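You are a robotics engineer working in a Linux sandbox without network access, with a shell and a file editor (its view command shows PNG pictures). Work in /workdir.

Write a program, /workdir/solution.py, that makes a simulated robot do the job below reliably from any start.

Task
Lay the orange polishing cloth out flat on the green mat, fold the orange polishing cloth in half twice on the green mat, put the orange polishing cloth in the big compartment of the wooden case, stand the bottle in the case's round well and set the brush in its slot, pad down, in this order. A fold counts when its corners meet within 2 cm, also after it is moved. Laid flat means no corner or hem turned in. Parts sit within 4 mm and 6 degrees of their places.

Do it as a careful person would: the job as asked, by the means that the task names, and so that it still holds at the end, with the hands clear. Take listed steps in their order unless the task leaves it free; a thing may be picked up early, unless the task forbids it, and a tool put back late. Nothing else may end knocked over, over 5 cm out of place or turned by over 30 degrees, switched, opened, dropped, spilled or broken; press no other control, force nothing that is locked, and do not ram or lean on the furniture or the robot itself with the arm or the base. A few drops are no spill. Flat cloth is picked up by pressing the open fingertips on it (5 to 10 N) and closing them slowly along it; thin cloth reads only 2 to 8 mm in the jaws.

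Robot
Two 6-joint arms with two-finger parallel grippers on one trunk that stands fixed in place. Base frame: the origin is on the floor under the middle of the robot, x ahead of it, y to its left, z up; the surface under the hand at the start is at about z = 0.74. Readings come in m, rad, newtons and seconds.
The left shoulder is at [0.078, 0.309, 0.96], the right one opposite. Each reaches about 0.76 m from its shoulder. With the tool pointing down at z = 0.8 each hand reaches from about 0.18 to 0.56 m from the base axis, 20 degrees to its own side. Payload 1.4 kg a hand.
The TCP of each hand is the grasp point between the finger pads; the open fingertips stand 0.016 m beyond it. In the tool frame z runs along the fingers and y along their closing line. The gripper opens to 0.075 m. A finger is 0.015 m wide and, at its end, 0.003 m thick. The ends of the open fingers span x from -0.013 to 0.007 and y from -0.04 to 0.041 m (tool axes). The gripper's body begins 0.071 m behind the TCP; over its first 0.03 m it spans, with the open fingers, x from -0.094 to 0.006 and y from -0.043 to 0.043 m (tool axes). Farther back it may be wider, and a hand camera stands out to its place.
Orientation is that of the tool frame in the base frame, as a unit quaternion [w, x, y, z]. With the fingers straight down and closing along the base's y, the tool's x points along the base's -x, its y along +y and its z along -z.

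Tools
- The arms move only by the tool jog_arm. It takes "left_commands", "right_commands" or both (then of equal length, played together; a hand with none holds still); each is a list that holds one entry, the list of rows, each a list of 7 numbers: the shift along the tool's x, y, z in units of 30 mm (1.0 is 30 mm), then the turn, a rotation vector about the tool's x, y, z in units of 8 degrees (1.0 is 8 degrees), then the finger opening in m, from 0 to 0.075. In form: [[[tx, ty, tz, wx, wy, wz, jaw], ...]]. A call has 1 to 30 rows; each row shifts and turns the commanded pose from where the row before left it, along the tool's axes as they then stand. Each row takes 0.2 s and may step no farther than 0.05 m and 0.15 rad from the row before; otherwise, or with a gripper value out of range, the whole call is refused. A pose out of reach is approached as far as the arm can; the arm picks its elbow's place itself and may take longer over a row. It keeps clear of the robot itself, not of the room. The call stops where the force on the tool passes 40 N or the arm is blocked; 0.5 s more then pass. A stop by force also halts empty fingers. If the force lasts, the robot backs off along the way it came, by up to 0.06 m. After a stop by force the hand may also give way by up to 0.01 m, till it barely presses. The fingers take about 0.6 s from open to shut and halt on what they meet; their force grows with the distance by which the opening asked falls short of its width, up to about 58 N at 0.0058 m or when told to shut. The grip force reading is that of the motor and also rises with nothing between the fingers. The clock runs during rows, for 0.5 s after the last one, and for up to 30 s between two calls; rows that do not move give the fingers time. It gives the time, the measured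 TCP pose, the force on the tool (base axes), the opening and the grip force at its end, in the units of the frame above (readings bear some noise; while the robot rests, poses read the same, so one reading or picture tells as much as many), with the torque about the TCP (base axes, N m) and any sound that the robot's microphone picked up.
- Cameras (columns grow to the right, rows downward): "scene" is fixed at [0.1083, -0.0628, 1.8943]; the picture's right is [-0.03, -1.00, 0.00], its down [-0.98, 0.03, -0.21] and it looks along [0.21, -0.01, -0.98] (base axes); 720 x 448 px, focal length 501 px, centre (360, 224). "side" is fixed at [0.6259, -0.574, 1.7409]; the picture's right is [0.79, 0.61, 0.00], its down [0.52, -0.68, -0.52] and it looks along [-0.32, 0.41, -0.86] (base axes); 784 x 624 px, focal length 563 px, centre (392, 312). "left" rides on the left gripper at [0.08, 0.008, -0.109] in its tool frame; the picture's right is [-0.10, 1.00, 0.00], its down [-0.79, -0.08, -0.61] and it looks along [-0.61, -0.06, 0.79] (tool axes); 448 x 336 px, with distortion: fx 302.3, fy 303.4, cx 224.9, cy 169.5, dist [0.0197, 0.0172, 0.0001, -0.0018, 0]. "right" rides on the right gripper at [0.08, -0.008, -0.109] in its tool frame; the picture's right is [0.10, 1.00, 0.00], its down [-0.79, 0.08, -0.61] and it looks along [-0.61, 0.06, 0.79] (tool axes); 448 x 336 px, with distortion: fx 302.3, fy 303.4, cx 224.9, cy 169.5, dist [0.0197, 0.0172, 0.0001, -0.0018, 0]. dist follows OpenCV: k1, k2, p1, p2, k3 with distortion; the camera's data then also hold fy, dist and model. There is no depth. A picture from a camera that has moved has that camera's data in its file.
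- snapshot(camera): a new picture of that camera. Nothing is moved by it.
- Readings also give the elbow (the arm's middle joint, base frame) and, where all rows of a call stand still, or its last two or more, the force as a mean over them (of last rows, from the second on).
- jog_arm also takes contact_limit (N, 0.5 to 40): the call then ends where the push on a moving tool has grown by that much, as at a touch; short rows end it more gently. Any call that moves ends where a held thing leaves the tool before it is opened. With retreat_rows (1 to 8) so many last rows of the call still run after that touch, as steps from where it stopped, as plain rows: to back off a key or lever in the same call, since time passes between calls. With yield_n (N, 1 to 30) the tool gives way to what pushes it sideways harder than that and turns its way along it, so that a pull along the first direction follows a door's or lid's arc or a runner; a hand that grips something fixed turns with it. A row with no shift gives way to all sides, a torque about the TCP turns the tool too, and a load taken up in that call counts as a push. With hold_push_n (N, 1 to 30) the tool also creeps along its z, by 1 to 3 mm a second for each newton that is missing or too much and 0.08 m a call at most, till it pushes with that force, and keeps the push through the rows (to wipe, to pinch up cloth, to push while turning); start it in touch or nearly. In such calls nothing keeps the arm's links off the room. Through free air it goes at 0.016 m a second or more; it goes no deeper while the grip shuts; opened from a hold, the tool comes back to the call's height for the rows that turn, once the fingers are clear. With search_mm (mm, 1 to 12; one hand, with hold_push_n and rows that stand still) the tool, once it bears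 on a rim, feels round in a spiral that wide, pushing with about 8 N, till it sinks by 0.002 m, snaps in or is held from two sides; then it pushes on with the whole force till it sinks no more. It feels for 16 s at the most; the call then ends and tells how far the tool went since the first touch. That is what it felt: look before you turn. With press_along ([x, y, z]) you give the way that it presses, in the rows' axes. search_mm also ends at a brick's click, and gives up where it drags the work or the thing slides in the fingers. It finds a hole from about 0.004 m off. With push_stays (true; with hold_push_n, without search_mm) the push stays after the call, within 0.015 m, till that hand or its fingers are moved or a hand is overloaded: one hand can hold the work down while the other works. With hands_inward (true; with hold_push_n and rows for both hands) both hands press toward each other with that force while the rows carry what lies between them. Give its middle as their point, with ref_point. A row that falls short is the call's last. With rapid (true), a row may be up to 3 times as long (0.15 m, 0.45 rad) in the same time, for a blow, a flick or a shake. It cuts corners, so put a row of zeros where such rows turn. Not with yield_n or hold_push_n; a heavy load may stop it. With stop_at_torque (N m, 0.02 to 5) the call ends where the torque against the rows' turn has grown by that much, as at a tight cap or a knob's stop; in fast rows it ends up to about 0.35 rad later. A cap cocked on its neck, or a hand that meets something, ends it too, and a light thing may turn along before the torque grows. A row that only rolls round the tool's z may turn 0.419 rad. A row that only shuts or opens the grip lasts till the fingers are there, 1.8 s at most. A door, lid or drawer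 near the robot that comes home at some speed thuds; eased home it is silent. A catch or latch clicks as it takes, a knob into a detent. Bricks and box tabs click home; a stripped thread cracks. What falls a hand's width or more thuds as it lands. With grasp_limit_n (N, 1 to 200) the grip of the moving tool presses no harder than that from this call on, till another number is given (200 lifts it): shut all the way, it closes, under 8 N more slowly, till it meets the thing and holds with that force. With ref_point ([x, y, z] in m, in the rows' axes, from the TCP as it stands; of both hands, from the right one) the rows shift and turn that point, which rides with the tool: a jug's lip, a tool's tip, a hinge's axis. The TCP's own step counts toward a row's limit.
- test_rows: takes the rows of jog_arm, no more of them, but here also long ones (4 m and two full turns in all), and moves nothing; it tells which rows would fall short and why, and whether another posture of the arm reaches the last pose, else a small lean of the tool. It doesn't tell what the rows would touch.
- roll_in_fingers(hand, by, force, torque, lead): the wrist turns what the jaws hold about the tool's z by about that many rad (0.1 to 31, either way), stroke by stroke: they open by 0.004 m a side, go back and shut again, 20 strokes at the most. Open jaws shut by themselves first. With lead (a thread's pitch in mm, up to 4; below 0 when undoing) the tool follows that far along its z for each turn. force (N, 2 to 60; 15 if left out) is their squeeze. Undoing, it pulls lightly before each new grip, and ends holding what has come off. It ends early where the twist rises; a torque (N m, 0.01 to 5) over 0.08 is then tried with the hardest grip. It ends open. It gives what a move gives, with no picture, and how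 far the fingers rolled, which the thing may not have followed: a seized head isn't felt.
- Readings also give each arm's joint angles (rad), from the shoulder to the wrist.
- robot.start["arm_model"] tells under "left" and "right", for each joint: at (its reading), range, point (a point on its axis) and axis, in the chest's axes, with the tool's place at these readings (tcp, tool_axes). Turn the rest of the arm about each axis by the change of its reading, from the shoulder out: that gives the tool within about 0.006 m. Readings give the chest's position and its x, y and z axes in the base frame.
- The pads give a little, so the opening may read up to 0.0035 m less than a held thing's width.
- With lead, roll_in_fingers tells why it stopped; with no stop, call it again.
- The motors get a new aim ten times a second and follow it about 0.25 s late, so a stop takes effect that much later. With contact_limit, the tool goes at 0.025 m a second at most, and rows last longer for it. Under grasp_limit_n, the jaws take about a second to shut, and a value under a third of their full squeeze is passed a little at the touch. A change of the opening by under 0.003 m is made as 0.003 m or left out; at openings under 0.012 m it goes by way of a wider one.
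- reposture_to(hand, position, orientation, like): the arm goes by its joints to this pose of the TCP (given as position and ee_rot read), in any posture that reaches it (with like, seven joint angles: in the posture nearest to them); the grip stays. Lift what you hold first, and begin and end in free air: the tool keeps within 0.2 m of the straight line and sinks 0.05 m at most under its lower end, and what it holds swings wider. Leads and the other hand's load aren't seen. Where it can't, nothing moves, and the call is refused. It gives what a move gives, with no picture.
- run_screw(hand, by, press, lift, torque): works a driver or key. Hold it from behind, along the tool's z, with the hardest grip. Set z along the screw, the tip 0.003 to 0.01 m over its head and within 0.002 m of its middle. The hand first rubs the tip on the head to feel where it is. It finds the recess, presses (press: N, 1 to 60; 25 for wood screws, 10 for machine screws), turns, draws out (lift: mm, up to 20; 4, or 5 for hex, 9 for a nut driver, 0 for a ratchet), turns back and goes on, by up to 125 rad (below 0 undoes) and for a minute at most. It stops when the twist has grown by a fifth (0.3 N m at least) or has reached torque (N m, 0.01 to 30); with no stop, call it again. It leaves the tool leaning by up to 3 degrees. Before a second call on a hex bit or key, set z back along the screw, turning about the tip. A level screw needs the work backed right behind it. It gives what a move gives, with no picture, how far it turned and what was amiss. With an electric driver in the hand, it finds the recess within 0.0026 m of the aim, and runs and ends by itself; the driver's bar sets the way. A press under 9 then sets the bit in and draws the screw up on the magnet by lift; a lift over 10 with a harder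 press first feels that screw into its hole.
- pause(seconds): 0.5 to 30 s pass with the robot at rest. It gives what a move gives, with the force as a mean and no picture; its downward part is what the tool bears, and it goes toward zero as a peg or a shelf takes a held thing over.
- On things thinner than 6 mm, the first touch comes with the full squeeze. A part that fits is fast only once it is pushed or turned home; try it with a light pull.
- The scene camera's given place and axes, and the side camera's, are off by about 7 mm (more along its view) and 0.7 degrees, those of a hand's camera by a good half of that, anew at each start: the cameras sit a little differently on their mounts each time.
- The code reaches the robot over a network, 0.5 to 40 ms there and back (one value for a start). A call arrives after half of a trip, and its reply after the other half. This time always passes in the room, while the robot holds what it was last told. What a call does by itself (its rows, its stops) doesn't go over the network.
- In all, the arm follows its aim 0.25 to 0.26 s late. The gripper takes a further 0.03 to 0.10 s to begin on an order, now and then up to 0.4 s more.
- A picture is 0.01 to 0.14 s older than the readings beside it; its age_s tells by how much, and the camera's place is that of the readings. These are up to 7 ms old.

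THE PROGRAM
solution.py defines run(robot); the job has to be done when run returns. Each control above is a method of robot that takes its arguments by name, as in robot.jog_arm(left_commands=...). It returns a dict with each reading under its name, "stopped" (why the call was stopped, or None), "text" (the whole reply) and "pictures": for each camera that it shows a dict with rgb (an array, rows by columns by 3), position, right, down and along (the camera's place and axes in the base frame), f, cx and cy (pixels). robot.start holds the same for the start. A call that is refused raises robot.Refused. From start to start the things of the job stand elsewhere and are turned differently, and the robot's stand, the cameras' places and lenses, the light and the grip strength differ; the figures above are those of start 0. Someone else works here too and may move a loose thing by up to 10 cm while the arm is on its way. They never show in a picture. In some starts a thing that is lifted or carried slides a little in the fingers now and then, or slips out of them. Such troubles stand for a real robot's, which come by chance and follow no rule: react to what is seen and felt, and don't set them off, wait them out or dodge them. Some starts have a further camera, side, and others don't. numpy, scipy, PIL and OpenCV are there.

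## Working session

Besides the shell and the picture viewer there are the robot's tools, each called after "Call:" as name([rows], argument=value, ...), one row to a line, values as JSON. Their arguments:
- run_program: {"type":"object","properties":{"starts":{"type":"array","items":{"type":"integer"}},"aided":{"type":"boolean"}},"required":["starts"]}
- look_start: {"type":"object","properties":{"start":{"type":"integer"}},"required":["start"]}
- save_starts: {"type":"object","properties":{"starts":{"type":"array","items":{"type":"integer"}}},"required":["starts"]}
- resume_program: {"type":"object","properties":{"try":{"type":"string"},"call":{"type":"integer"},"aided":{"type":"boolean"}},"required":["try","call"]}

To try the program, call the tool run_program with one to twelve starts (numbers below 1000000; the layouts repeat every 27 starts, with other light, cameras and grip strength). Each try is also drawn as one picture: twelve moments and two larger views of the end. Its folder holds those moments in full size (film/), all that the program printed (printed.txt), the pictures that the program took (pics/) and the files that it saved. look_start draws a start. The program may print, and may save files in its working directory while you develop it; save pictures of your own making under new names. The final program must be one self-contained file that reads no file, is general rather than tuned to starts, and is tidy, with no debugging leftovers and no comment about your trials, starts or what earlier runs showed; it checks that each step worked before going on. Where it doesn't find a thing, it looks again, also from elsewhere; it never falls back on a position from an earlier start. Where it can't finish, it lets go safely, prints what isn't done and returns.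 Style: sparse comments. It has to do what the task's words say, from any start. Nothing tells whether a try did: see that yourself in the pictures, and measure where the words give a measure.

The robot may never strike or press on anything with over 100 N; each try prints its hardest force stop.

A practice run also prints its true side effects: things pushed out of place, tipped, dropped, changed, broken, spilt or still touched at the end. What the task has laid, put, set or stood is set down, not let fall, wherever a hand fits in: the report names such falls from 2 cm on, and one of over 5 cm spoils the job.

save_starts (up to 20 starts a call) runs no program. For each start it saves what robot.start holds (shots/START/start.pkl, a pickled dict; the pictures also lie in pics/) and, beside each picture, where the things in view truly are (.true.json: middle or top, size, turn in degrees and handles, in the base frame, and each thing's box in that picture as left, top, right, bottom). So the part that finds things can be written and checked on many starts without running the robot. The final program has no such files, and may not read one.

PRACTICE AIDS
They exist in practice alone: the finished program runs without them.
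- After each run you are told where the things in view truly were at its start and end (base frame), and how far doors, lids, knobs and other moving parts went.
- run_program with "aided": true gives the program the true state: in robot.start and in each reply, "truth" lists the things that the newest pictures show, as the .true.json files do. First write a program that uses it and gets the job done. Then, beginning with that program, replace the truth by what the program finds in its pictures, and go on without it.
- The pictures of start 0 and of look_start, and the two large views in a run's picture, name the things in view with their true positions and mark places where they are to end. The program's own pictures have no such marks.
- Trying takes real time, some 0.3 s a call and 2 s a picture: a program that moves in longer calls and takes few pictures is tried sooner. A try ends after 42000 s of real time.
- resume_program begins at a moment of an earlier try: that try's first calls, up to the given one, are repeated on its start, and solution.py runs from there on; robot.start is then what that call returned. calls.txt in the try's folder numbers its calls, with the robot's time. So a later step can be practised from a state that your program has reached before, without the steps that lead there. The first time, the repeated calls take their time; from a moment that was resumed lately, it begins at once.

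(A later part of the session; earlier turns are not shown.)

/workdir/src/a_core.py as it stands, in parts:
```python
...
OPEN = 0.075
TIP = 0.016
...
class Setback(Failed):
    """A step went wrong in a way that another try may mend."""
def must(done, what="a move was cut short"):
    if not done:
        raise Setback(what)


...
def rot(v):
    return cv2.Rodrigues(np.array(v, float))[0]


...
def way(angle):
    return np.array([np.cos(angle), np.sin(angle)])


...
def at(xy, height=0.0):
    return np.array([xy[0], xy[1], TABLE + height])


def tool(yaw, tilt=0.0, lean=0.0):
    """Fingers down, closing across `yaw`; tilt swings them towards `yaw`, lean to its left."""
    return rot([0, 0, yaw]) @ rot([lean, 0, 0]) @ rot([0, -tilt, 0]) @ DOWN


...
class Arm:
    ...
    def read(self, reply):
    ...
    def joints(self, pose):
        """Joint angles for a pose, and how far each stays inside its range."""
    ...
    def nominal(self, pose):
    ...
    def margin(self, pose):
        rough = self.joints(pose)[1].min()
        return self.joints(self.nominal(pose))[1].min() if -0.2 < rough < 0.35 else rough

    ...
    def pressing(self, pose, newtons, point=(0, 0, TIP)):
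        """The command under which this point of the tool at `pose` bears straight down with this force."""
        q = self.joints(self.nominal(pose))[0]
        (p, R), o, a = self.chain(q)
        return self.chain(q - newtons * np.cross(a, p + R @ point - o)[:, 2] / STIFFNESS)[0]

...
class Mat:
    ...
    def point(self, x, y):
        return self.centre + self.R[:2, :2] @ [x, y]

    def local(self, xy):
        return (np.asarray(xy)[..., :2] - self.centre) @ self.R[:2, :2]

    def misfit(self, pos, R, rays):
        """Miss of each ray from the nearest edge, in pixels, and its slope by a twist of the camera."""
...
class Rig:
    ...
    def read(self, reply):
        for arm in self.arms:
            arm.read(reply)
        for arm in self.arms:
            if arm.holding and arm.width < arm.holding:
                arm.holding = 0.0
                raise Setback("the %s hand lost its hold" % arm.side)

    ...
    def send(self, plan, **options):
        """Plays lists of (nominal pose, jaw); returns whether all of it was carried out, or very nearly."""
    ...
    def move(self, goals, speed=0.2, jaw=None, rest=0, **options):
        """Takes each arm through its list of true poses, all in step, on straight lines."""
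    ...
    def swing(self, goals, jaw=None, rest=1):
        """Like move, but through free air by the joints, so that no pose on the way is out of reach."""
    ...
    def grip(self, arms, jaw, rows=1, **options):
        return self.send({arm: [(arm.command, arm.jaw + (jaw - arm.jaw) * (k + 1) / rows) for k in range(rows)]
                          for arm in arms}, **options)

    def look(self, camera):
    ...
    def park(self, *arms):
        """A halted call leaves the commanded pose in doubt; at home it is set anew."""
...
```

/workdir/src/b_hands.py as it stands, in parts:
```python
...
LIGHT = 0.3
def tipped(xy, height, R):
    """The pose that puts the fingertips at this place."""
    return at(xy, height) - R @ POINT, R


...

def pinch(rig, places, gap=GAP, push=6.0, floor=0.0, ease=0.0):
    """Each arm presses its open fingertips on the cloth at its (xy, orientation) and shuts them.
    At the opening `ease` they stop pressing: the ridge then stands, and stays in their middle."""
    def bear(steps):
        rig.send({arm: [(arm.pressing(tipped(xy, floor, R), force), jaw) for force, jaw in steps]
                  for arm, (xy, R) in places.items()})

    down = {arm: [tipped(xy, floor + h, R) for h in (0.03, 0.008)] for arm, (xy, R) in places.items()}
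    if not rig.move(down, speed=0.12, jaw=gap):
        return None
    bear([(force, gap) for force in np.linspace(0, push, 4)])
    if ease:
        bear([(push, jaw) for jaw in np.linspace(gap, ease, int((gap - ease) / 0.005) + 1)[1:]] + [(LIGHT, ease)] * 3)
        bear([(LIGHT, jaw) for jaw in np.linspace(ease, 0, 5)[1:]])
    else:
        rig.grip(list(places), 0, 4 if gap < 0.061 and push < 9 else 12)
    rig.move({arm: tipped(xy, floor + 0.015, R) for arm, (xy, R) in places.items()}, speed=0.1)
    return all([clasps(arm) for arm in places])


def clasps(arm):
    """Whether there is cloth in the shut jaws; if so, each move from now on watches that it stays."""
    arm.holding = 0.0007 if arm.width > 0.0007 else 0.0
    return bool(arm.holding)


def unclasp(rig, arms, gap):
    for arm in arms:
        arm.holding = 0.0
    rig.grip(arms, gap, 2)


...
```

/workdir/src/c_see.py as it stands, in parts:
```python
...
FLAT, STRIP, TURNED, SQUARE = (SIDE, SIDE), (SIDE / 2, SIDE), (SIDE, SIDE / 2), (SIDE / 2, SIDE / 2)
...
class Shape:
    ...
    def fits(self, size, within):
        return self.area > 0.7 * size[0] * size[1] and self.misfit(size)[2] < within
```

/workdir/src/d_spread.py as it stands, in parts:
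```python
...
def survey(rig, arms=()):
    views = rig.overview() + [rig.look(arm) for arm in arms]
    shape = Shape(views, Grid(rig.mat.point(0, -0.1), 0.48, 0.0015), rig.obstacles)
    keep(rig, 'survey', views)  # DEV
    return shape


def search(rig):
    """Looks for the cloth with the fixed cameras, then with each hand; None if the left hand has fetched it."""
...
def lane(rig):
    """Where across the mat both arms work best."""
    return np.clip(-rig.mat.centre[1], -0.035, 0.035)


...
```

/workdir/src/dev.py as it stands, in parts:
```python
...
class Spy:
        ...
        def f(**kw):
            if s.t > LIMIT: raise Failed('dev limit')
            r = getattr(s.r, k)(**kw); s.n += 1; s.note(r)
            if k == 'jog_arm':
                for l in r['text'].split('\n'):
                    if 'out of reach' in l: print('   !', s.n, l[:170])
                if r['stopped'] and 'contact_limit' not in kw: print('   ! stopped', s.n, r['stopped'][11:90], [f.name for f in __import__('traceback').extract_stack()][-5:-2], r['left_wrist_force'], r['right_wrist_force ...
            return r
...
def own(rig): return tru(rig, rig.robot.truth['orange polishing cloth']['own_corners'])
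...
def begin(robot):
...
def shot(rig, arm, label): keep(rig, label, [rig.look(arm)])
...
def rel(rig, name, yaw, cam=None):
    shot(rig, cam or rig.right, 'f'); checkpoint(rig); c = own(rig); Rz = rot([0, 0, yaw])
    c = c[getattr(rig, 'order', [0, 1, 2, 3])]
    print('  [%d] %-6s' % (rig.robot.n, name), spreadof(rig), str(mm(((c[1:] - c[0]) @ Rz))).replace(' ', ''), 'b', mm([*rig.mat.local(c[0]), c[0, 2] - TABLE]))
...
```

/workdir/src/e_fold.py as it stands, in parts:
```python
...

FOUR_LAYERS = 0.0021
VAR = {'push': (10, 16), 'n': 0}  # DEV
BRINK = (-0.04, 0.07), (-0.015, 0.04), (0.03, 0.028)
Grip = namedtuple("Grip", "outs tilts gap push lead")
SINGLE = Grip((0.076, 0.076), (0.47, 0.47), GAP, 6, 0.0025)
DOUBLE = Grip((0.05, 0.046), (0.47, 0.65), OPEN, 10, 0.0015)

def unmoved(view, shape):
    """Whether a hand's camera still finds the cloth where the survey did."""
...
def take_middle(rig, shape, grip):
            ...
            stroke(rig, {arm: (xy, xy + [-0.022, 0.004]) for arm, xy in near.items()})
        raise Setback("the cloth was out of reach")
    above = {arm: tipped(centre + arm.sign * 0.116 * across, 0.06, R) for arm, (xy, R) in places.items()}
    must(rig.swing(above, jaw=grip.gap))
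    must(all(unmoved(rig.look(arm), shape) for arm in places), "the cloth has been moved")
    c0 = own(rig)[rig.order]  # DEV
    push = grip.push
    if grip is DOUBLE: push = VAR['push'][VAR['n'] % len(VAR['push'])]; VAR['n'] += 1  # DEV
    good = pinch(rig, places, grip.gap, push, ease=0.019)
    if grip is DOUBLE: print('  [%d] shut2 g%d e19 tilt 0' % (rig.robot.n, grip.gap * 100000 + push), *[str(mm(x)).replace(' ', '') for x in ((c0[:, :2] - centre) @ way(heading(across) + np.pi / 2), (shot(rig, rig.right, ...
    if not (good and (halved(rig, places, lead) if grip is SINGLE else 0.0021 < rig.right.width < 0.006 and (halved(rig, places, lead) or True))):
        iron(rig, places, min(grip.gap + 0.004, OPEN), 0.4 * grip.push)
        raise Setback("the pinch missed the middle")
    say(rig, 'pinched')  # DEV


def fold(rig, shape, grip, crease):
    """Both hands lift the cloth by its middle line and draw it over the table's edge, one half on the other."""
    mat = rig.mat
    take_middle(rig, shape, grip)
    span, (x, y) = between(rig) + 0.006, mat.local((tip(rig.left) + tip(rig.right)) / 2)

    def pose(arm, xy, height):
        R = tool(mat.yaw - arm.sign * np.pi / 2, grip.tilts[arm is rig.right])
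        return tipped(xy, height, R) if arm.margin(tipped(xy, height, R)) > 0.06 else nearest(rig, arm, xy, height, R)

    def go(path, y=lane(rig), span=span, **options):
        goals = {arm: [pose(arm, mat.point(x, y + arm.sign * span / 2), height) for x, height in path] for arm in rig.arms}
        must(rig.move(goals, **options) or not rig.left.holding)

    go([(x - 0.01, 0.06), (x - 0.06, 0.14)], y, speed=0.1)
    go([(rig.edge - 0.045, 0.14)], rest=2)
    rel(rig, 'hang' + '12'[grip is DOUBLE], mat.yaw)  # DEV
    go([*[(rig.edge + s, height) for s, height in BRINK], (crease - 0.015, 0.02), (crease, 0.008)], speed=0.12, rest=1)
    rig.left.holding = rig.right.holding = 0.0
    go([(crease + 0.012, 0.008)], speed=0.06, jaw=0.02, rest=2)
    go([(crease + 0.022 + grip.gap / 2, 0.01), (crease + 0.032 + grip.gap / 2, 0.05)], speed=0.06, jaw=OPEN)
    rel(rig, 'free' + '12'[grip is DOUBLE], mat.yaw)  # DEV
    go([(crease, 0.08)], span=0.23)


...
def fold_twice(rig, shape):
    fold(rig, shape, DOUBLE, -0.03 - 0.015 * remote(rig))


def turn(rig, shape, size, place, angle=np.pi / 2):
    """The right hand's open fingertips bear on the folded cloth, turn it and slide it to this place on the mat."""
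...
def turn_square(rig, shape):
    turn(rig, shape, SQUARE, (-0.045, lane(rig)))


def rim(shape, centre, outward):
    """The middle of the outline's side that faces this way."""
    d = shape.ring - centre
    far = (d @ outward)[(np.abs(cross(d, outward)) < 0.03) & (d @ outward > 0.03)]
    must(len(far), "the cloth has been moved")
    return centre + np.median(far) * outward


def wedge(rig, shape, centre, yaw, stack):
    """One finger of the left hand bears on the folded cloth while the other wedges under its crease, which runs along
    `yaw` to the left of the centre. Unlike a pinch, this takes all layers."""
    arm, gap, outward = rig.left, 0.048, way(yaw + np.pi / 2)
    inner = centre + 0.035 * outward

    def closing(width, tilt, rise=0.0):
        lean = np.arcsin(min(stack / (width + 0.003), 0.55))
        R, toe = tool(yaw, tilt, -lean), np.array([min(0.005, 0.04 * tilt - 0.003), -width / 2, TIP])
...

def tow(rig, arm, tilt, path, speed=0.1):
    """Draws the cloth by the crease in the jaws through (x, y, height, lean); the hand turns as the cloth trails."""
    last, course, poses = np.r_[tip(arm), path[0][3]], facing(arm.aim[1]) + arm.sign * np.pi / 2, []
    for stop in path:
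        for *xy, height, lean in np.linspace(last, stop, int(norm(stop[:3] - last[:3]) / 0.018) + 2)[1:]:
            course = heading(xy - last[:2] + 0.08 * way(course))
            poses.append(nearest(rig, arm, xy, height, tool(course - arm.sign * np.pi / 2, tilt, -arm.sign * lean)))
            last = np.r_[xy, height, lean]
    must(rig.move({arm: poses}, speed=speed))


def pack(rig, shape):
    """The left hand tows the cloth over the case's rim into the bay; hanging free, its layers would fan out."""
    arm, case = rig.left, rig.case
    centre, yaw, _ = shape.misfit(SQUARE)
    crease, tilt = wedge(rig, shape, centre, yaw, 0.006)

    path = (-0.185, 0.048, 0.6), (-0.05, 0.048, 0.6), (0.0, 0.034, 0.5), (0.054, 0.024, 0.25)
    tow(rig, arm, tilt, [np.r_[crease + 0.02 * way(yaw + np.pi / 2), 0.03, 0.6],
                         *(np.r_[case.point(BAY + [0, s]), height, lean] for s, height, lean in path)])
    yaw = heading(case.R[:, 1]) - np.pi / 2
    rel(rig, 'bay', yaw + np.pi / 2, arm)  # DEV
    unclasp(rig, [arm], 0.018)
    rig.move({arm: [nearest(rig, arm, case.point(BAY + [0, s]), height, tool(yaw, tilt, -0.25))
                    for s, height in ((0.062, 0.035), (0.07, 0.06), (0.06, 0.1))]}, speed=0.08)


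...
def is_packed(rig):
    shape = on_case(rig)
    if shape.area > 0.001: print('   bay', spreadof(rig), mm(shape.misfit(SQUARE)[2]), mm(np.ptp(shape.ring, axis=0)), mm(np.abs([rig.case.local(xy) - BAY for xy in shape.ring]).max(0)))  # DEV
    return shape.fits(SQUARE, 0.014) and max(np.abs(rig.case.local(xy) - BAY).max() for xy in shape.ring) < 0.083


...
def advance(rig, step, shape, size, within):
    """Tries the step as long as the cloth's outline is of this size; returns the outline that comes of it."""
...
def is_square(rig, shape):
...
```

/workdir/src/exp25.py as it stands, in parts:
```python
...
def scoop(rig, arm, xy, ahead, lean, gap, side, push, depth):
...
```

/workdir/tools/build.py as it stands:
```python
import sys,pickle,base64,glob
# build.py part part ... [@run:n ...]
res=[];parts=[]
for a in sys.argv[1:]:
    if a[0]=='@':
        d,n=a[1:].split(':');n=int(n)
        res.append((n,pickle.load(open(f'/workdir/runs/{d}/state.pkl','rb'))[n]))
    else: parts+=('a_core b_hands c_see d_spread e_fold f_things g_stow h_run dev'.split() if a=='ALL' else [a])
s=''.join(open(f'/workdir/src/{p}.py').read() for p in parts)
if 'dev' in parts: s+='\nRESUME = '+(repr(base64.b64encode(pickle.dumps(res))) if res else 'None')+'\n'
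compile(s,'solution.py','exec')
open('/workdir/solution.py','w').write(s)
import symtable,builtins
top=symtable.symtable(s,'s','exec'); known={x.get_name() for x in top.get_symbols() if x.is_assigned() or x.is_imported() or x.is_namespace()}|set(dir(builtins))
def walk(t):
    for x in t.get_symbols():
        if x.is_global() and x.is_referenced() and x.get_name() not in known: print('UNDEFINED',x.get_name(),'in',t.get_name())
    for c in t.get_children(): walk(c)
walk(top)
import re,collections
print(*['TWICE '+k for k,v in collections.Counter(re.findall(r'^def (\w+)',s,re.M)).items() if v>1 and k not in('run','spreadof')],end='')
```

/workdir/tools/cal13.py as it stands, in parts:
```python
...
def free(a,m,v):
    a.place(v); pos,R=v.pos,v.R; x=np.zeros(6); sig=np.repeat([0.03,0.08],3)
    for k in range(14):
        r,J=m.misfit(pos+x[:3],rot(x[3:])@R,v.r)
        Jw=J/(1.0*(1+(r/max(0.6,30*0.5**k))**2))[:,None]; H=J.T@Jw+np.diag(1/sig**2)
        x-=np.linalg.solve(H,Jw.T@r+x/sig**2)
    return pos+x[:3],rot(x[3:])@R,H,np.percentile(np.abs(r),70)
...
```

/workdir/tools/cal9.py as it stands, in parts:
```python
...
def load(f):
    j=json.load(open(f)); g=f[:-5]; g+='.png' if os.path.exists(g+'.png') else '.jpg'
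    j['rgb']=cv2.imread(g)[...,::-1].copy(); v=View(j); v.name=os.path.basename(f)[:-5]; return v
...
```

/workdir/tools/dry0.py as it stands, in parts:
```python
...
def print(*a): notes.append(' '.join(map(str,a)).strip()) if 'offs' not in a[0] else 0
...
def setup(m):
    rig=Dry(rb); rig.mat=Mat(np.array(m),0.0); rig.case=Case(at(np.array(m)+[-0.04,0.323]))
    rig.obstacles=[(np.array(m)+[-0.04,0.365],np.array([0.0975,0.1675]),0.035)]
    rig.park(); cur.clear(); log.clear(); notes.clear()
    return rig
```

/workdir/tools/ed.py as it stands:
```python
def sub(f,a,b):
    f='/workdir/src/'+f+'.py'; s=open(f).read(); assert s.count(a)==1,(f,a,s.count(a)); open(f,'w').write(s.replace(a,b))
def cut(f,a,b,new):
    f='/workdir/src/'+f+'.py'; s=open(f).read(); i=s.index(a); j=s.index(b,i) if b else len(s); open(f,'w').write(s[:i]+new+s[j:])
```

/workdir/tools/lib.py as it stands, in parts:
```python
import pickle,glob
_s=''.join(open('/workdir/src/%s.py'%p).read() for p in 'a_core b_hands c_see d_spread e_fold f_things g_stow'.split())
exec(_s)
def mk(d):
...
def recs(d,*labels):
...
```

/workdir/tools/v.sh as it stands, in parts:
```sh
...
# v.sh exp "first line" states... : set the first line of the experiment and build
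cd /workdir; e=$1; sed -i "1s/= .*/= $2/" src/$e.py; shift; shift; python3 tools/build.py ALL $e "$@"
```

```bash
cd /workdir && cp -r src src_bak_210 && python3 - <<'E'
exec(open('tools/ed.py').read())
cut('e_fold','def wedge(','def tow(','''def scoop(rig, shape):
    """The right hand pins the folded cloth while a finger of the left one slides under its crease. Unlike a pinch,
    this takes all layers and does not shift them."""
    arm, pin = rig.arms
    centre, yaw, _ = shape.misfit(SQUARE)
    outward, R = way(yaw + np.pi / 2), tool(yaw, 0, -SHOVEL)
    crease = rim(shape, centre, outward)

    def shovel(out, height, width=0.04, push=0):
        toe = np.array([-0.003, width / 2 + 0.003, TIP])
        pose = at(crease + out * outward, height) - R @ toe, R
        return (arm.pressing(pose, push, toe), width) if push else pose

    def pinning(height):
        return tipped(crease - 0.085 * outward, height, tool(yaw + np.pi / 2, 0.45))

    must(arm.margin(shovel(-BITE, 0)) > 0.03, "the cloth is out of reach")
    must(rig.swing({arm: shovel(0.04, 0.07), pin: pinning(0.07)}, jaw=OPEN))
    must(unmoved(rig.look(pin), shape), "the cloth has been moved")
    arm.jaw = 0.04
    must(rig.move({arm: [shovel(0.015, h) for h in (0.03, 0.008)], pin: [pinning(h) for h in (0.03, 0.008)]}, speed=0.1))
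    rig.send({pin: [(pin.pressing(pinning(0.003), 4), OPEN)],
              arm: [shovel(out, 0, push=1.5) for out in np.r_[0.015, 0.015, np.linspace(0.015, -BITE, 6), -BITE]]})
    rel(rig, 'under', yaw + np.pi / 2, arm); shot(rig, pin, 'f')  # DEV
    rig.send({arm: [(arm.nominal(shovel(-BITE, 0.002, width)), width) for width in (0.03, 0.02, 0.01, 0, 0, 0)]})
    rig.move({pin: [pinning(h) for h in (0.01, 0.05)]}, speed=0.12)
    rig.park(pin)
    rel(rig, 'wedged 0 w%d' % (arm.width * 1e4), yaw + np.pi / 2, arm)  # DEV
    if not (clasps(arm) and arm.width > FOUR_LAYERS):
        unclasp(rig, [arm], 0.012)
        rig.move({arm: [shovel(0.01, h, 0.012) for h in (0.004, 0.04)]}, speed=0.1)
        raise Setback("the left hand did not get under all layers")
    return crease - BITE * outward


''')
sub('e_fold','''    centre, yaw, _ = shape.misfit(SQUARE)
    crease, tilt = wedge(rig, shape, centre, yaw, 0.006)

''','''    grip, tilt = scoop(rig, shape), 0
''')
sub('e_fold',"np.r_[crease + 0.02 * way(yaw + np.pi / 2), 0.03, 0.6]","np.r_[grip + [0, 0.03], 0.025, SHOVEL]")
sub('e_fold',"path = (-0.185, 0.048, 0.6), (-0.05, 0.048, 0.6), (0.0, 0.034, 0.5), (0.054, 0.024, 0.25)","path = (-0.185, 0.048, 0.9), (-0.05, 0.048, 0.7), (0.0, 0.034, 0.6), (0.046, 0.022, 0.5)")
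sub('e_fold',"tool(yaw, tilt, -0.25))\n                    for s, height in ((0.062, 0.035), (0.07, 0.06), (0.06, 0.1))]","tool(yaw, tilt, -lean))\n                    for s, height, lean in ((0.06, 0.028, 0.3), (0.07, 0.06, 0.3), (0.06, 0.1, 0.3))]")
sub('e_fold',"FOUR_LAYERS = 0.0021\n","FOUR_LAYERS = 0.0021\nSHOVEL, BITE = 1.05, 0.026\n")
sub('e_fold',"turn(rig, shape, SQUARE, (-0.045, lane(rig)))","turn(rig, shape, SQUARE, (-0.045, -0.005))")
sub('e_fold',"(crease - 0.015, 0.02), (crease, 0.008)], speed=0.12, rest=1)","(rig.edge + 0.075, grip.stack), (crease, grip.stack)], speed=0.12, rest=1)\n    rel(rig, 'laid' + '12'[grip is DOUBLE], mat.yaw)  # DEV")
sub('e_fold','gap push lead")','gap push lead stack")')
sub('e_fold','6, 0.0025)','6, 0.0025, 0.004)')
sub('e_fold','10, 0.0015)','10, 0.0015, 0.006)')
sub('e_fold',"'push': (10, 16)","'push': (16,)")
E
cat > src/exp95.py <<'E'
def main(robot):
    global LIMIT
    LIMIT = 9999
    rig = begin(robot); rig.edge = -0.185
    c = rig.mat.local(own(rig)); z = own(rig)[:, 2]
    near, far = np.argsort(c[:, 0]).reshape(2, 2)
    rig.order = getattr(rig, 'order', None) or ORDER(rig)
    shape = survey(rig)
    if not shape.fits(SQUARE, 0.03):
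        shape = advance(rig, fold_twice, shape, TURNED, 0.016)
    if abs(rig.mat.local(shape.centre)[1] + 0.005) > 0.012 or rig.robot.n > 10:
        shape = advance(rig, turn_square, shape, SQUARE, 0.03)
    is_square(rig, shape)
    advance(rig, pack, shape, SQUARE, 0.03)
    is_packed(rig); rel(rig, 'end', np.pi / 2, rig.left)
E
sed -n 55,69p src/dev.py; grep -h "\] flat" runs/210_start{87,86,81,90,93}/log.txt | cut -c1-120; grep -H "turn_strip" runs/210_start93/log.txt | cut -c1-60
```

```text
            rig.robot.snapshot(camera='scene'); n, s = min(pickle.loads(base64.b64decode(RESUME)), key=off); n += 1
        rig.mat = Mat(*s['mat']); rig.fixed = s['fixed']; rig.robot.n = n
        rig.robot.truth = {**s['truth'], **rig.robot.truth}
        for a, z in zip(rig.arms, s['arms']): a.error, a.command, a.jaw, a.holding, a.body = z
        for a in rig.arms: a.error = np.r_[a.error, 0, 0, 0][:20]; a.holding *= not (a.holding < 0.001 and a.width > 0.015)
        rig.wood, rig.obstacles = s['wood'], s['obstacles']
        rig.extra = s['extra']; rig.edge = -0.185
        if s.get('case'): rig.case = Case(*s['case'])
        if not any(a.holding for a in rig.arms) and all(tip(a)[2] > 0.15 for a in rig.arms):
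            for a in rig.arms: a.astray = True; a.command = a.nominal(rig.home(a))
            rig.park()
    else:
        rig.calibrate(); say(rig, 'cal')
    return rig
real_run = run
[203 345s] flat open 1.00 top 4 [[119,-96,1],[122,162,1],[-135,162,1],[-139,-93,1]] w [0, 0]
[438 733s] flat open 0.97 top 9 [[-132,155,1],[-137,-99,8],[118,-95,1],[116,153,1]] w [0, 0]
[186 311s] flat open 0.99 top 8 [[119,91,2],[113,-161,1],[-141,-163,1],[-137,92,1]] w [0, 0]
[424 682s] flat open 1.00 top 9 [[120,91,4],[113,-160,1],[-142,-159,1],[-138,95,1]] w [0, 0]
[160 273s] flat open 0.99 top 9 [[110,-92,1],[-145,-96,5],[-146,158,1],[105,158,1]] w [0, 0]
[404 680s] flat open 0.97 top 13 [[112,-89,1],[-135,-84,11],[-138,163,1],[114,165,13]] w [0, 0]
[249 418s] flat open 1.00 top 7 [[112,-96,1],[-143,-90,1],[-133,162,7],[119,160,1]] w [0, 0]
[192 304s] flat open 1.00 top 6 [[120,138,1],[126,-118,6],[-129,-123,1],[-137,134,1]] w [0, 0]
runs/210_start93/log.txt:[227 360s] turn_strip [67, 66, 5, 6
```

```bash
cd /workdir && python3 - <<'E'
exec(open('tools/ed.py').read())
s=open('tools/build.py').read()
s=s.replace('''        res.append((n,pickle.load(open(f'/workdir/runs/{d}/state.pkl','rb'))[n]))''','''        st=pickle.load(open(f'/workdir/runs/{d}/state.pkl','rb')); res.append((n,st[n]))
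        import numpy as np
        for k in sorted(st):
            t=st[k]['truth'].get('orange polishing cloth')
            if k<=n and t and t['lies_open']>0.93:
                c=np.array(t['own_corners'])[:,:2]; c-=c.mean(0); st[n]['order']=[int(np.argmax(c@k)) for k in ((1,1),(-1,1),(-1,-1),(1,-1))]''')
open('tools/build.py','w').write(s)
sub('dev',"rig.extra = s['extra'];","rig.order = s.get('order', [0, 1, 2, 3]); rig.extra = s['extra'];")
E
cat > src/exp95.py <<'E'
def main(robot):
    global LIMIT
    LIMIT = 9999
    rig = begin(robot)
    shape = survey(rig)
    if shape.area > 0.024:
        shape = advance(rig, fold_twice, shape, TURNED, 0.016)
    shape = advance(rig, turn_square, shape, SQUARE, 0.03)
    is_square(rig, shape)
    advance(rig, pack, shape, SQUARE, 0.03)
    is_packed(rig); rel(rig, 'end', np.pi / 2, rig.left)
E
python3 tools/build.py $(cat tools/ALL) exp95 @210_start86:221 @210_start93:227 @210_start81:195 @210_start87:238
```

```text
(no output)
```

Call:
resume_program(try="210_start86", call=221, aided=true)

```text
start 86: the program ran to its end; ended at 454 s after 70 calls; force stops 0; side effects: none; picture: runs/211_start86/film.png
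truly, at the start (base frame, m): orange polishing cloth middle [0.467, -0.252, 0.757], its own corners [[0.46, -0.149, 0.741], [0.478, -0.227, 0.741], [0.525, -0.346, 0.741], [0.504, -0.221, 0.75]], 23% lying open; green mat top [0.475, 0.045, 0.74], turned -90.0 degrees; big compartment of the wooden case top [0.435, 0.398, 0.75], turned -90.0 degrees; cleaner bottle middle [0.495, 0.646, 0.789], turned -20.0 degrees; record brush middle [0.399, 0.532, 0.76], turned -81.0 degrees; cleaning job tray middle [0.435, 0.41, 0.747], turned -90.0 degrees; wooden case middle [0.435, 0.368, 0.758], turned -90.0 degrees
truly, at the end (base frame, m): orange polishing cloth middle [0.439, 0.395, 0.754], its own corners [[0.481, 0.315, 0.758], [0.495, 0.331, 0.752], [0.495, 0.332, 0.751], [0.502, 0.35, 0.751]], 27% lying open; green mat top [0.475, 0.045, 0.74], turned -90.0 degrees; big compartment of the wooden case top [0.435, 0.398, 0.75], turned -90.0 degrees; cleaner bottle middle [0.495, 0.646, 0.789], turned -20.0 degrees; record brush middle [0.399, 0.532, 0.76], turned -81.0 degrees; wooden case middle [0.435, 0.368, 0.758], turned -90.0 degrees; cleaning job tray middle [0.435, 0.41, 0.747], turned -90.0 degrees; channel one fader middle [0.435, -0.597, 0.789], slid to 0.0 (shut 0.0, open 0.07); channel two fader middle [0.431, -0.628, 0.789], slid to 0.008 (shut 0.0, open 0.07); channel three fader middle [0.416, -0.655, 0.789], slid to 0.004 (shut 0.0, open 0.07); channel four fader middle [0.401, -0.681, 0.789], slid to 0.0 (shut 0.0, open 0.07); channel five fader middle [0.397, -0.712, 0.789], slid to 0.008 (shut 0.0, open 0.07); channel six fader middle [0.382, -0.738, 0.789], slid to 0.004 (shut 0.0, open 0.07); effect fader middle [0.367, -0.764, 0.789],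 slid to 0.0 (shut 0.0, open 0.07); group fader middle [0.354, -0.796, 0.789], slid to 0.0 (shut 0.0, open 0.07); mixer effect mute button middle [0.385, -0.79, 0.787], slid to -0.0 (shut 0.0, open 0.002)
truly, parts that move: channel one fader slides from 0 (shut) to 70 (open) mm: 0 at the start, 0 to 0 on the way, 0 at the end; channel two fader slides from 0 (shut) to 70 (open) mm: 8 at the start, 8 to 8 on the way, 8 at the end; channel three fader slides from 0 (shut) to 70 (open) mm: 4 at the start, 4 to 4 on the way, 4 at the end; channel four fader slides from 0 (shut) to 70 (open) mm: 0 at the start, 0 to 0 on the way, 0 at the end; channel five fader slides from 0 (shut) to 70 (open) mm: 8 at the start, 8 to 8 on the way, 8 at the end; channel six fader slides from 0 (shut) to 70 (open) mm: 4 at the start, 4 to 4 on the way, 4 at the end; effect fader slides from 0 (shut) to 70 (open) mm: 0 at the start, 0 to 0 on the way, 0 at the end; group fader slides from 0 (shut) to 70 (open) mm: 0 at the start, 0 to 0 on the way, 0 at the end
```

Call:
resume_program(try="210_start93", call=227, aided=true)

```text
start 93: the program ran to its end; ended at 459 s after 67 calls; force stops 0; side effects: none; picture: runs/212_start93/film.png
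truly, at the start (base frame, m): orange polishing cloth middle [0.416, -0.271, 0.757], its own corners [[0.419, -0.165, 0.741], [0.416, -0.246, 0.741], [0.467, -0.361, 0.741], [0.456, -0.253, 0.741]], 25% lying open; green mat top [0.475, -0.005, 0.74], turned -90.0 degrees; big compartment of the wooden case top [0.435, 0.348, 0.75], turned -90.0 degrees; cleaner bottle middle [0.471, 0.583, 0.789], turned -25.0 degrees; record brush middle [0.399, 0.482, 0.76], turned -81.0 degrees; cleaning job tray middle [0.435, 0.36, 0.747], turned -90.0 degrees; wooden case middle [0.435, 0.318, 0.758], turned -90.0 degrees
truly, at the end (base frame, m): orange polishing cloth middle [0.445, 0.348, 0.753], its own corners [[0.501, 0.275, 0.753], [0.513, 0.295, 0.754], [0.512, 0.3, 0.751], [0.508, 0.3, 0.755]], 28% lying open; green mat top [0.475, -0.005, 0.74], turned -90.0 degrees; big compartment of the wooden case top [0.435, 0.348, 0.75], turned -90.0 degrees; cleaner bottle middle [0.471, 0.583, 0.789], turned -25.0 degrees; record brush middle [0.399, 0.482, 0.76], turned -81.0 degrees; wooden case middle [0.435, 0.318, 0.758], turned -90.0 degrees; cleaning job tray middle [0.435, 0.36, 0.747], turned -90.0 degrees; channel one fader middle [0.435, -0.647, 0.789], slid to 0.0 (shut 0.0, open 0.07); channel two fader middle [0.431, -0.678, 0.789], slid to 0.008 (shut 0.0, open 0.07); channel three fader middle [0.416, -0.704, 0.789], slid to 0.004 (shut 0.0, open 0.07); channel four fader middle [0.401, -0.731, 0.789], slid to 0.0 (shut 0.0, open 0.07); channel five fader middle [0.397, -0.762, 0.789], slid to 0.008 (shut 0.0, open 0.07); channel six fader middle [0.382, -0.788, 0.789], slid to 0.004 (shut 0.0, open 0.07)
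truly, parts that move: channel one fader slides from 0 (shut) to 70 (open) mm: 0 at the start, 0 to 0 on the way, 0 at the end; channel two fader slides from 0 (shut) to 70 (open) mm: 8 at the start, 8 to 8 on the way, 8 at the end; channel three fader slides from 0 (shut) to 70 (open) mm: 4 at the start, 4 to 4 on the way, 4 at the end; channel four fader slides from 0 (shut) to 70 (open) mm: 0 at the start, 0 to 0 on the way, 0 at the end; channel five fader slides from 0 (shut) to 70 (open) mm: 8 at the start, 8 to 8 on the way, 8 at the end; channel six fader slides from 0 (shut) to 70 (open) mm: 4 at the start, 4 to 4 on the way, 4 at the end
```

```bash
cd /workdir; cat > tools/rl.sh <<'E'
for d in "$@"; do for f in /workdir/runs/${d}_*; do grep -E "shut2|hang|laid|free[12]|turned|under|wedged| bay |square| end |setback|EXC|! |jog" $f/log.txt | grep -v "turn_square" | sed -E "s/^ +(\[[0-9]+\])? ?//; s/ b \[.*//; s#/[0-9]+ # #; s/ +/ /g; s/shut2 \S+ \S+ tilt 0 \S+/shut/" | cut -c1-150 | tr '\n' '|' | sed "s#^#$(basename $f) #"; echo; done; done
E
sh tools/rl.sh 211 212; G=1 python3 tools/fp.py f 5 320 211_start86:237:999 212_start93:243:999
```

```text
211_start86 ! stopped 232 row 12 (right hand): the held thing left the tool; the commanded pose is now th ['pinch', 'bear', 'send'] [0.8, 0.2, -0.5] [1.5, 0.2, 0.|shut [-19,-27,34,32] [4,0,-2,-2] w 2527|hang2 27 [[5,-8,18],[23,-13,18],[27,-2,14]]|laid2 37 [[14,-6,0],[30,-21,-2],[23,-16,-2]]|free2 34 [[19,-8,-2],[30,-16,-3],[25,-13,-2]]|turned 29 [[8,19,-1],[17,23,-3],[13,19,-3]]|square 29 17 [145, 135]|under 29 [[17,-7,1],[24,-15,-1],[20,-11,1]]|wedged 0 w25 29 [[19,-5,-1],[24,-15,-3],[19,-11,-3]]|bay 40 [[34,-21,-11],[17,-15,-11],[16,-15,-10]]|bay 41 11 [144, 151] [75, 83]|end 41 [[35,-21,-7],[17,-14,-7],[16,-14,-6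]]|
212_start93 shut [-19,-26,31,33] [7,5,0,4] w 2529|hang2 49 [[-14,-7,23],[35,-12,19],[20,-13,14]]|laid2 33 [[15,-7,3],[31,-11,0],[24,-11,2]]|free2 34 [[16,-7,3],[33,-10,0],[25,-10,2]]|turned 35 [[7,15,3],[11,33,0],[10,24,2]]|square 35 22 [148, 133]|under 34 [[14,-7,4],[32,-11,0],[23,-10,2]]|wedged 0 w81 35 [[16,-6,3],[33,-11,0],[24,-10,2]]|bay 28 [[24,-8,2],[25,-12,-2],[20,-13,1]]|bay 27 13 [138, 151] [79, 77]|end 27 [[25,-7,2],[25,-11,-2],[20,-12,1]]|
```

View /workdir/view/t.png

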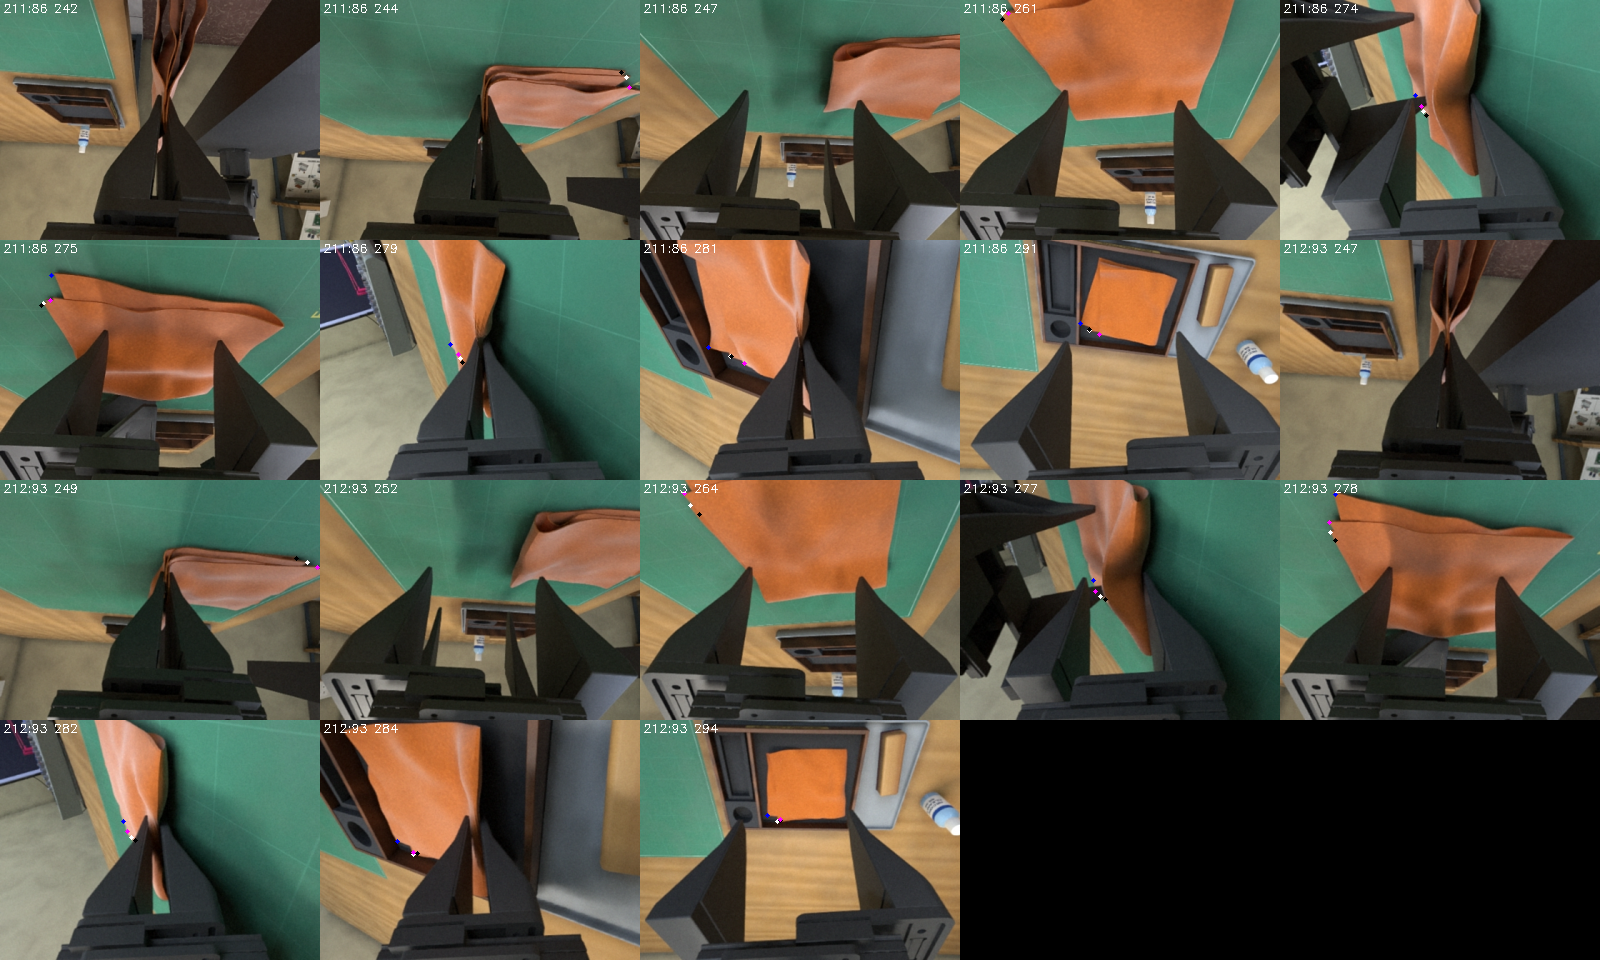

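```bash
cd /workdir; grep -n "^LOW\|^HIGH\|^WRIST" src/a_core.py; cat > tools/dry13.py <<'E'
exec(open('/workdir/tools/dry0.py').read())
def clamp(arm,xy,h,lean,roll,yaw=0):
    R=tool(0,0,-arm.sign*lean); R=rot([0,0,arm.sign*yaw])@R@rot([0,0,-arm.sign*roll]); return at(xy,h)-R@np.array([-0.003,0,TIP]),R
for m in [(0.475,-0.155),(0.525,-0.155),(0.525,-0.005),(0.475,0.045),(0.425,-0.005),(0.425,-0.105),(0.575,-0.055)]:
    rig=setup(m); rig.edge=-0.185
    for arm in rig.arms:
      o=[]
      for lean in (0.7,1.0):
        for x,h,roll,yaw in ((-0.197,0,0,0),(-0.16,0.08,0.8,0),(-0.08,0.11,1.57,0),(0.0,0.08,2.35,0),(0.033,0.008,3.14,0),(0.033,0.008,3.14,0.25),(0.033,0.008,3.14,0.5)):
            P=clamp(arm,rig.mat.point(x,lane(rig)+arm.sign*0.042),h,lean,roll,yaw); s=arm.joints(arm.nominal(P))[1]
            o.append('%.2f(%d)'%(s.min(),s.argmin()))
        o.append('|')
      builtins.print(m,arm.side[0],*o)
P=clamp(rig.left,[0.3,0],0,1.0,1.57); builtins.print(P[1]@rig.left.lens)
E
python3 tools/dry13.py
```

```text
154:LOW = np.array([-2.58, -1.53, 0.50, -1.535, 0.035, -2.059])
155:HIGH = np.array([2.58, 2.05, 3.05, 1.535, 3.106, 2.059])
156:WRIST = np.array([-0.044, 0, -0.1663])
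(0.475, -0.155) l 0.96(2) 0.43(5) -0.24(5) -0.97(5) -0.39(5) -0.08(5) 0.19(5) | 0.78(3) 0.32(5) -0.35(5) -1.08(5) -0.29(5) 0.02(5) 0.26(5) |
(0.475, -0.155) r 0.61(2) 0.77(2) 0.53(5) -0.29(5) -1.02(5) -0.65(5) -0.30(5) | 0.53(4) 0.54(4) 0.54(4) -0.14(5) -1.01(5) -0.64(5) -0.22(5) |
(0.525, -0.155) l 1.02(4) 0.51(5) -0.17(5) -0.91(5) -0.44(5) -0.13(5) 0.14(5) | 0.78(4) 0.40(5) -0.28(5) -1.02(5) -0.35(5) -0.02(5) 0.22(5) |
(0.525, -0.155) r 0.83(4) 0.83(4) 0.53(5) -0.29(5) -1.03(5) -0.66(5) -0.32(5) | 0.53(4) 0.54(4) 0.54(4) -0.16(5) -1.02(5) -0.64(5) -0.23(5) |
(0.525, -0.005) l 0.89(2) 0.83(5) 0.13(5) -0.63(5) -0.70(5) -0.36(5) -0.05(5) | 0.61(4) 0.58(4) 0.11(5) -0.65(5) -0.68(5) -0.26(5) 0.05(5) |
(0.525, -0.005) r 0.89(2) 0.83(5) 0.13(5) -0.63(5) -0.70(5) -0.36(5) -0.05(5) | 0.61(4) 0.58(4) 0.11(5) -0.65(5) -0.68(5) -0.26(5) 0.05(5) |
(0.475, 0.045) l 0.66(2) 0.76(2) 0.12(5) -0.64(5) -0.69(5) -0.34(5) -0.03(5) | 0.58(2) 0.59(4) 0.11(5) -0.65(5) -0.68(5) -0.25(5) 0.06(5) |
(0.475, 0.045) r 0.69(2) 0.73(5) 0.05(5) -0.70(5) -0.63(5) -0.29(5) 0.01(5) | 0.60(2) 0.61(4) 0.02(5) -0.73(5) -0.60(5) -0.20(5) 0.10(5) |
(0.425, -0.005) l 0.47(2) 0.56(2) 0.02(5) -0.72(5) -0.61(5) -0.26(5) 0.05(5) | 0.39(2) 0.44(2) -0.00(5) -0.75(5) -0.59(5) -0.17(5) 0.13(5) |
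(0.425, -0.005) r 0.47(2) 0.56(2) 0.02(5) -0.72(5) -0.61(5) -0.26(5) 0.05(5) | 0.39(2) 0.44(2) -0.00(5) -0.75(5) -0.59(5) -0.17(5) 0.13(5) |
(0.425, -0.105) l 0.63(2) 0.45(5) -0.20(5) -0.92(5) -0.43(5) -0.11(5) 0.18(5) | 0.51(2) 0.36(5) -0.29(5) -1.01(5) -0.35(5) -0.01(5) 0.24(5) |
(0.425, -0.105) r 0.39(2) 0.52(2) 0.31(5) -0.48(5) -0.83(5) -0.46(5) -0.12(5) | 0.38(2) 0.49(2) 0.41(5) -0.39(5) -0.91(5) -0.42(5) -0.04(5) |
(0.575, -0.055) l 0.90(4) 0.82(5) 0.12(5) -0.65(5) -0.69(5) -0.36(5) -0.06(5) | 0.61(4) 0.59(4) 0.08(5) -0.68(5) -0.66(5) -0.25(5) 0.05(5) |
(0.575, -0.055) r 0.88(4) 0.86(4) 0.23(5) -0.55(5) -0.78(5) -0.44(5) -0.13(5) | 0.57(4) 0.56(4) 0.23(5) -0.55(5) -0.78(5) -0.34(5) -0.02(5) |
[-0.00786386  0.04940123  0.12702204]
```

```bash
cd /workdir && python3 - <<'E'
exec(open('tools/ed.py').read())
sub('b_hands',"floor=0.0, ease=0.0):","floor=0.0, ease=0.0, light=LIGHT):")
sub('b_hands',"[(LIGHT, ease)] * 3","[(light, ease)] * 3")
sub('b_hands',"bear([(LIGHT, jaw)","bear([(light, jaw)")
sub('e_fold',"push, ease=0.019)","push, ease=0.019, light=VAR['light'] if grip is DOUBLE else LIGHT)")
sub('e_fold',"'n': 0}","'n': 0, 'light': 4}")
E
cat > src/exp96.py <<'E'
def main(robot):
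    global LIMIT
    LIMIT = 9999
    rig = begin(robot)
    fold_twice(rig, survey(rig))
E
cat > tools/v96.sh <<'E'
echo "VAR.update($1)" > src/var.py; echo "$2" >> src/var.py
python3 tools/build.py $(cat tools/ALL) ${EXP:-exp96} var @210_start86:221 @210_start93:227 @210_start81:195 @210_start87:238 @210_start97:${N97:-400} @210_start84:${N84:-179}
E
grep -H "turn_strip" runs/210_start{97,84,83}/log.txt | cut -c1-60; python3 - <<'E'
import re
s=open('/workdir/tools/v96.sh').read()
for k in ('97','84'):
    n=re.search(r'\[(\d+) \d+s\] turn_strip',open('/workdir/runs/210_start%s/log.txt'%k).read()).group(1)
    s=re.sub(r'\$\{N%s:-\d+\}'%k,n,s)
open('/workdir/tools/v96.sh','w').write(s)
E
sh tools/v96.sh "light=4"
```

```text
runs/210_start97/log.txt:[397 681s] turn_strip [67, 66, 6, 6
runs/210_start84/log.txt:[179 264s] turn_strip [69, 130, 9, 
runs/210_start84/log.txt:[495 833s] turn_strip [68, 67, 4, 6
runs/210_start83/log.txt:  setback turn_strip the cloth has 
runs/210_start83/log.txt:[295 498s] turn_strip [74, 11, 72, 
runs/210_start83/log.txt:  setback turn_strip the cloth has 
runs/210_start83/log.txt:[302 508s] turn_strip [74, 11, 74, 
runs/210_start83/log.txt:  setback turn_strip the cloth has 
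runs/210_start83/log.txt:[309 518s] turn_strip [79, 11, 75, 
runs/210_start83/log.txt:  setback turn_strip the cloth has 
runs/210_start83/log.txt:[316 528s] turn_strip [77, 11, 75, 
runs/210_start83/log.txt:[510 846s] turn_strip [82, 132, 11,
```

Call:
resume_program(try="210_start93", call=227, aided=true)

```text
start 93: the program ran to its end; ended at 397 s after 26 calls; force stops 0; side effects: none; picture: runs/213_start93/film.png
truly, at the start (base frame, m): orange polishing cloth middle [0.416, -0.271, 0.757], its own corners [[0.419, -0.165, 0.741], [0.416, -0.246, 0.741], [0.467, -0.361, 0.741], [0.456, -0.253, 0.741]], 25% lying open; green mat top [0.475, -0.005, 0.74], turned -90.0 degrees; big compartment of the wooden case top [0.435, 0.348, 0.75], turned -90.0 degrees; cleaner bottle middle [0.471, 0.583, 0.789], turned -25.0 degrees; record brush middle [0.399, 0.482, 0.76], turned -81.0 degrees; cleaning job tray middle [0.435, 0.36, 0.747], turned -90.0 degrees; wooden case middle [0.435, 0.318, 0.758], turned -90.0 degrees
truly, at the end (base frame, m): orange polishing cloth middle [0.411, -0.001, 0.743], its own corners [[0.334, -0.053, 0.741], [0.36, -0.065, 0.743], [0.366, -0.064, 0.741], [0.349, -0.06, 0.744]], 27% lying open; green mat top [0.475, -0.005, 0.74], turned -90.0 degrees; big compartment of the wooden case top [0.435, 0.348, 0.75], turned -90.0 degrees; cleaner bottle middle [0.471, 0.583, 0.789], turned -25.0 degrees; record brush middle [0.399, 0.482, 0.76], turned -81.0 degrees; wooden case middle [0.435, 0.318, 0.758], turned -90.0 degrees; cleaning job tray middle [0.435, 0.36, 0.747], turned -90.0 degrees
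truly, parts that move: channel one fader slides from 0 (shut) to 70 (open) mm: 0 at the start, 0 to 0 on the way, 0 at the end; channel two fader slides from 0 (shut) to 70 (open) mm: 8 at the start, 8 to 8 on the way, 8 at the end; channel three fader slides from 0 (shut) to 70 (open) mm: 4 at the start, 4 to 4 on the way, 4 at the end; channel four fader slides from 0 (shut) to 70 (open) mm: 0 at the start, 0 to 0 on the way, 0 at the end; channel five fader slides from 0 (shut) to 70 (open) mm: 8 at the start, 8 to 8 on the way, 8 at the end; channel six fader slides from 0 (shut) to 70 (open) mm: 4 at the start, 4 to 4 on the way, 4 at the end
```

```bash
cd /workdir; sh tools/v96.sh "light=12"
```

```text
(no output)
```

Call:
resume_program(try="210_start93", call=227, aided=true)

```text
start 93: the program ran to its end; ended at 393 s after 26 calls; force stops 0; side effects: none; picture: runs/214_start93/film.png
truly, at the start (base frame, m): orange polishing cloth middle [0.416, -0.271, 0.757], its own corners [[0.419, -0.165, 0.741], [0.416, -0.246, 0.741], [0.467, -0.361, 0.741], [0.456, -0.253, 0.741]], 25% lying open; green mat top [0.475, -0.005, 0.74], turned -90.0 degrees; big compartment of the wooden case top [0.435, 0.348, 0.75], turned -90.0 degrees; cleaner bottle middle [0.471, 0.583, 0.789], turned -25.0 degrees; record brush middle [0.399, 0.482, 0.76], turned -81.0 degrees; cleaning job tray middle [0.435, 0.36, 0.747], turned -90.0 degrees; wooden case middle [0.435, 0.318, 0.758], turned -90.0 degrees
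truly, at the end (base frame, m): orange polishing cloth middle [0.411, -0.001, 0.743], its own corners [[0.336, -0.055, 0.741], [0.358, -0.064, 0.743], [0.366, -0.064, 0.741], [0.348, -0.06, 0.745]], 27% lying open; green mat top [0.475, -0.005, 0.74], turned -90.0 degrees; big compartment of the wooden case top [0.435, 0.348, 0.75], turned -90.0 degrees; cleaner bottle middle [0.471, 0.583, 0.789], turned -25.0 degrees; record brush middle [0.399, 0.482, 0.76], turned -81.0 degrees; wooden case middle [0.435, 0.318, 0.758], turned -90.0 degrees; cleaning job tray middle [0.435, 0.36, 0.747], turned -90.0 degrees
truly, parts that move: channel one fader slides from 0 (shut) to 70 (open) mm: 0 at the start, 0 to 0 on the way, 0 at the end; channel two fader slides from 0 (shut) to 70 (open) mm: 8 at the start, 8 to 8 on the way, 8 at the end; channel three fader slides from 0 (shut) to 70 (open) mm: 4 at the start, 4 to 4 on the way, 4 at the end; channel four fader slides from 0 (shut) to 70 (open) mm: 0 at the start, 0 to 0 on the way, 0 at the end; channel five fader slides from 0 (shut) to 70 (open) mm: 8 at the start, 8 to 8 on the way, 8 at the end; channel six fader slides from 0 (shut) to 70 (open) mm: 4 at the start, 4 to 4 on the way, 4 at the end
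```

```bash
cd /workdir; sh tools/rl.sh 213 214; G=1 python3 tools/fp.py f,tent 6 270 212_start93:0:252 213_start93 214_start93
```

```text
213_start93 shut [-16,-24,33,34] [7,4,-1,3] w 2429|hang2 50 [[-17,-4,23],[33,-10,19],[12,-14,17]]|laid2 33 [[15,-8,3],[31,-11,0],[25,-11,2]]|free2 34 [[15,-7,3],[32,-11,0],[26,-12,2]]|
214_start93 shut [-17,-23,35,35] [7,5,-4,3] w 2529|hang2 48 [[-15,-6,23],[33,-10,18],[18,-12,15]]|laid2 31 [[14,-6,4],[30,-8,0],[21,-8,2]]|free2 31 [[12,-5,4],[30,-9,0],[22,-9,2]]|
```

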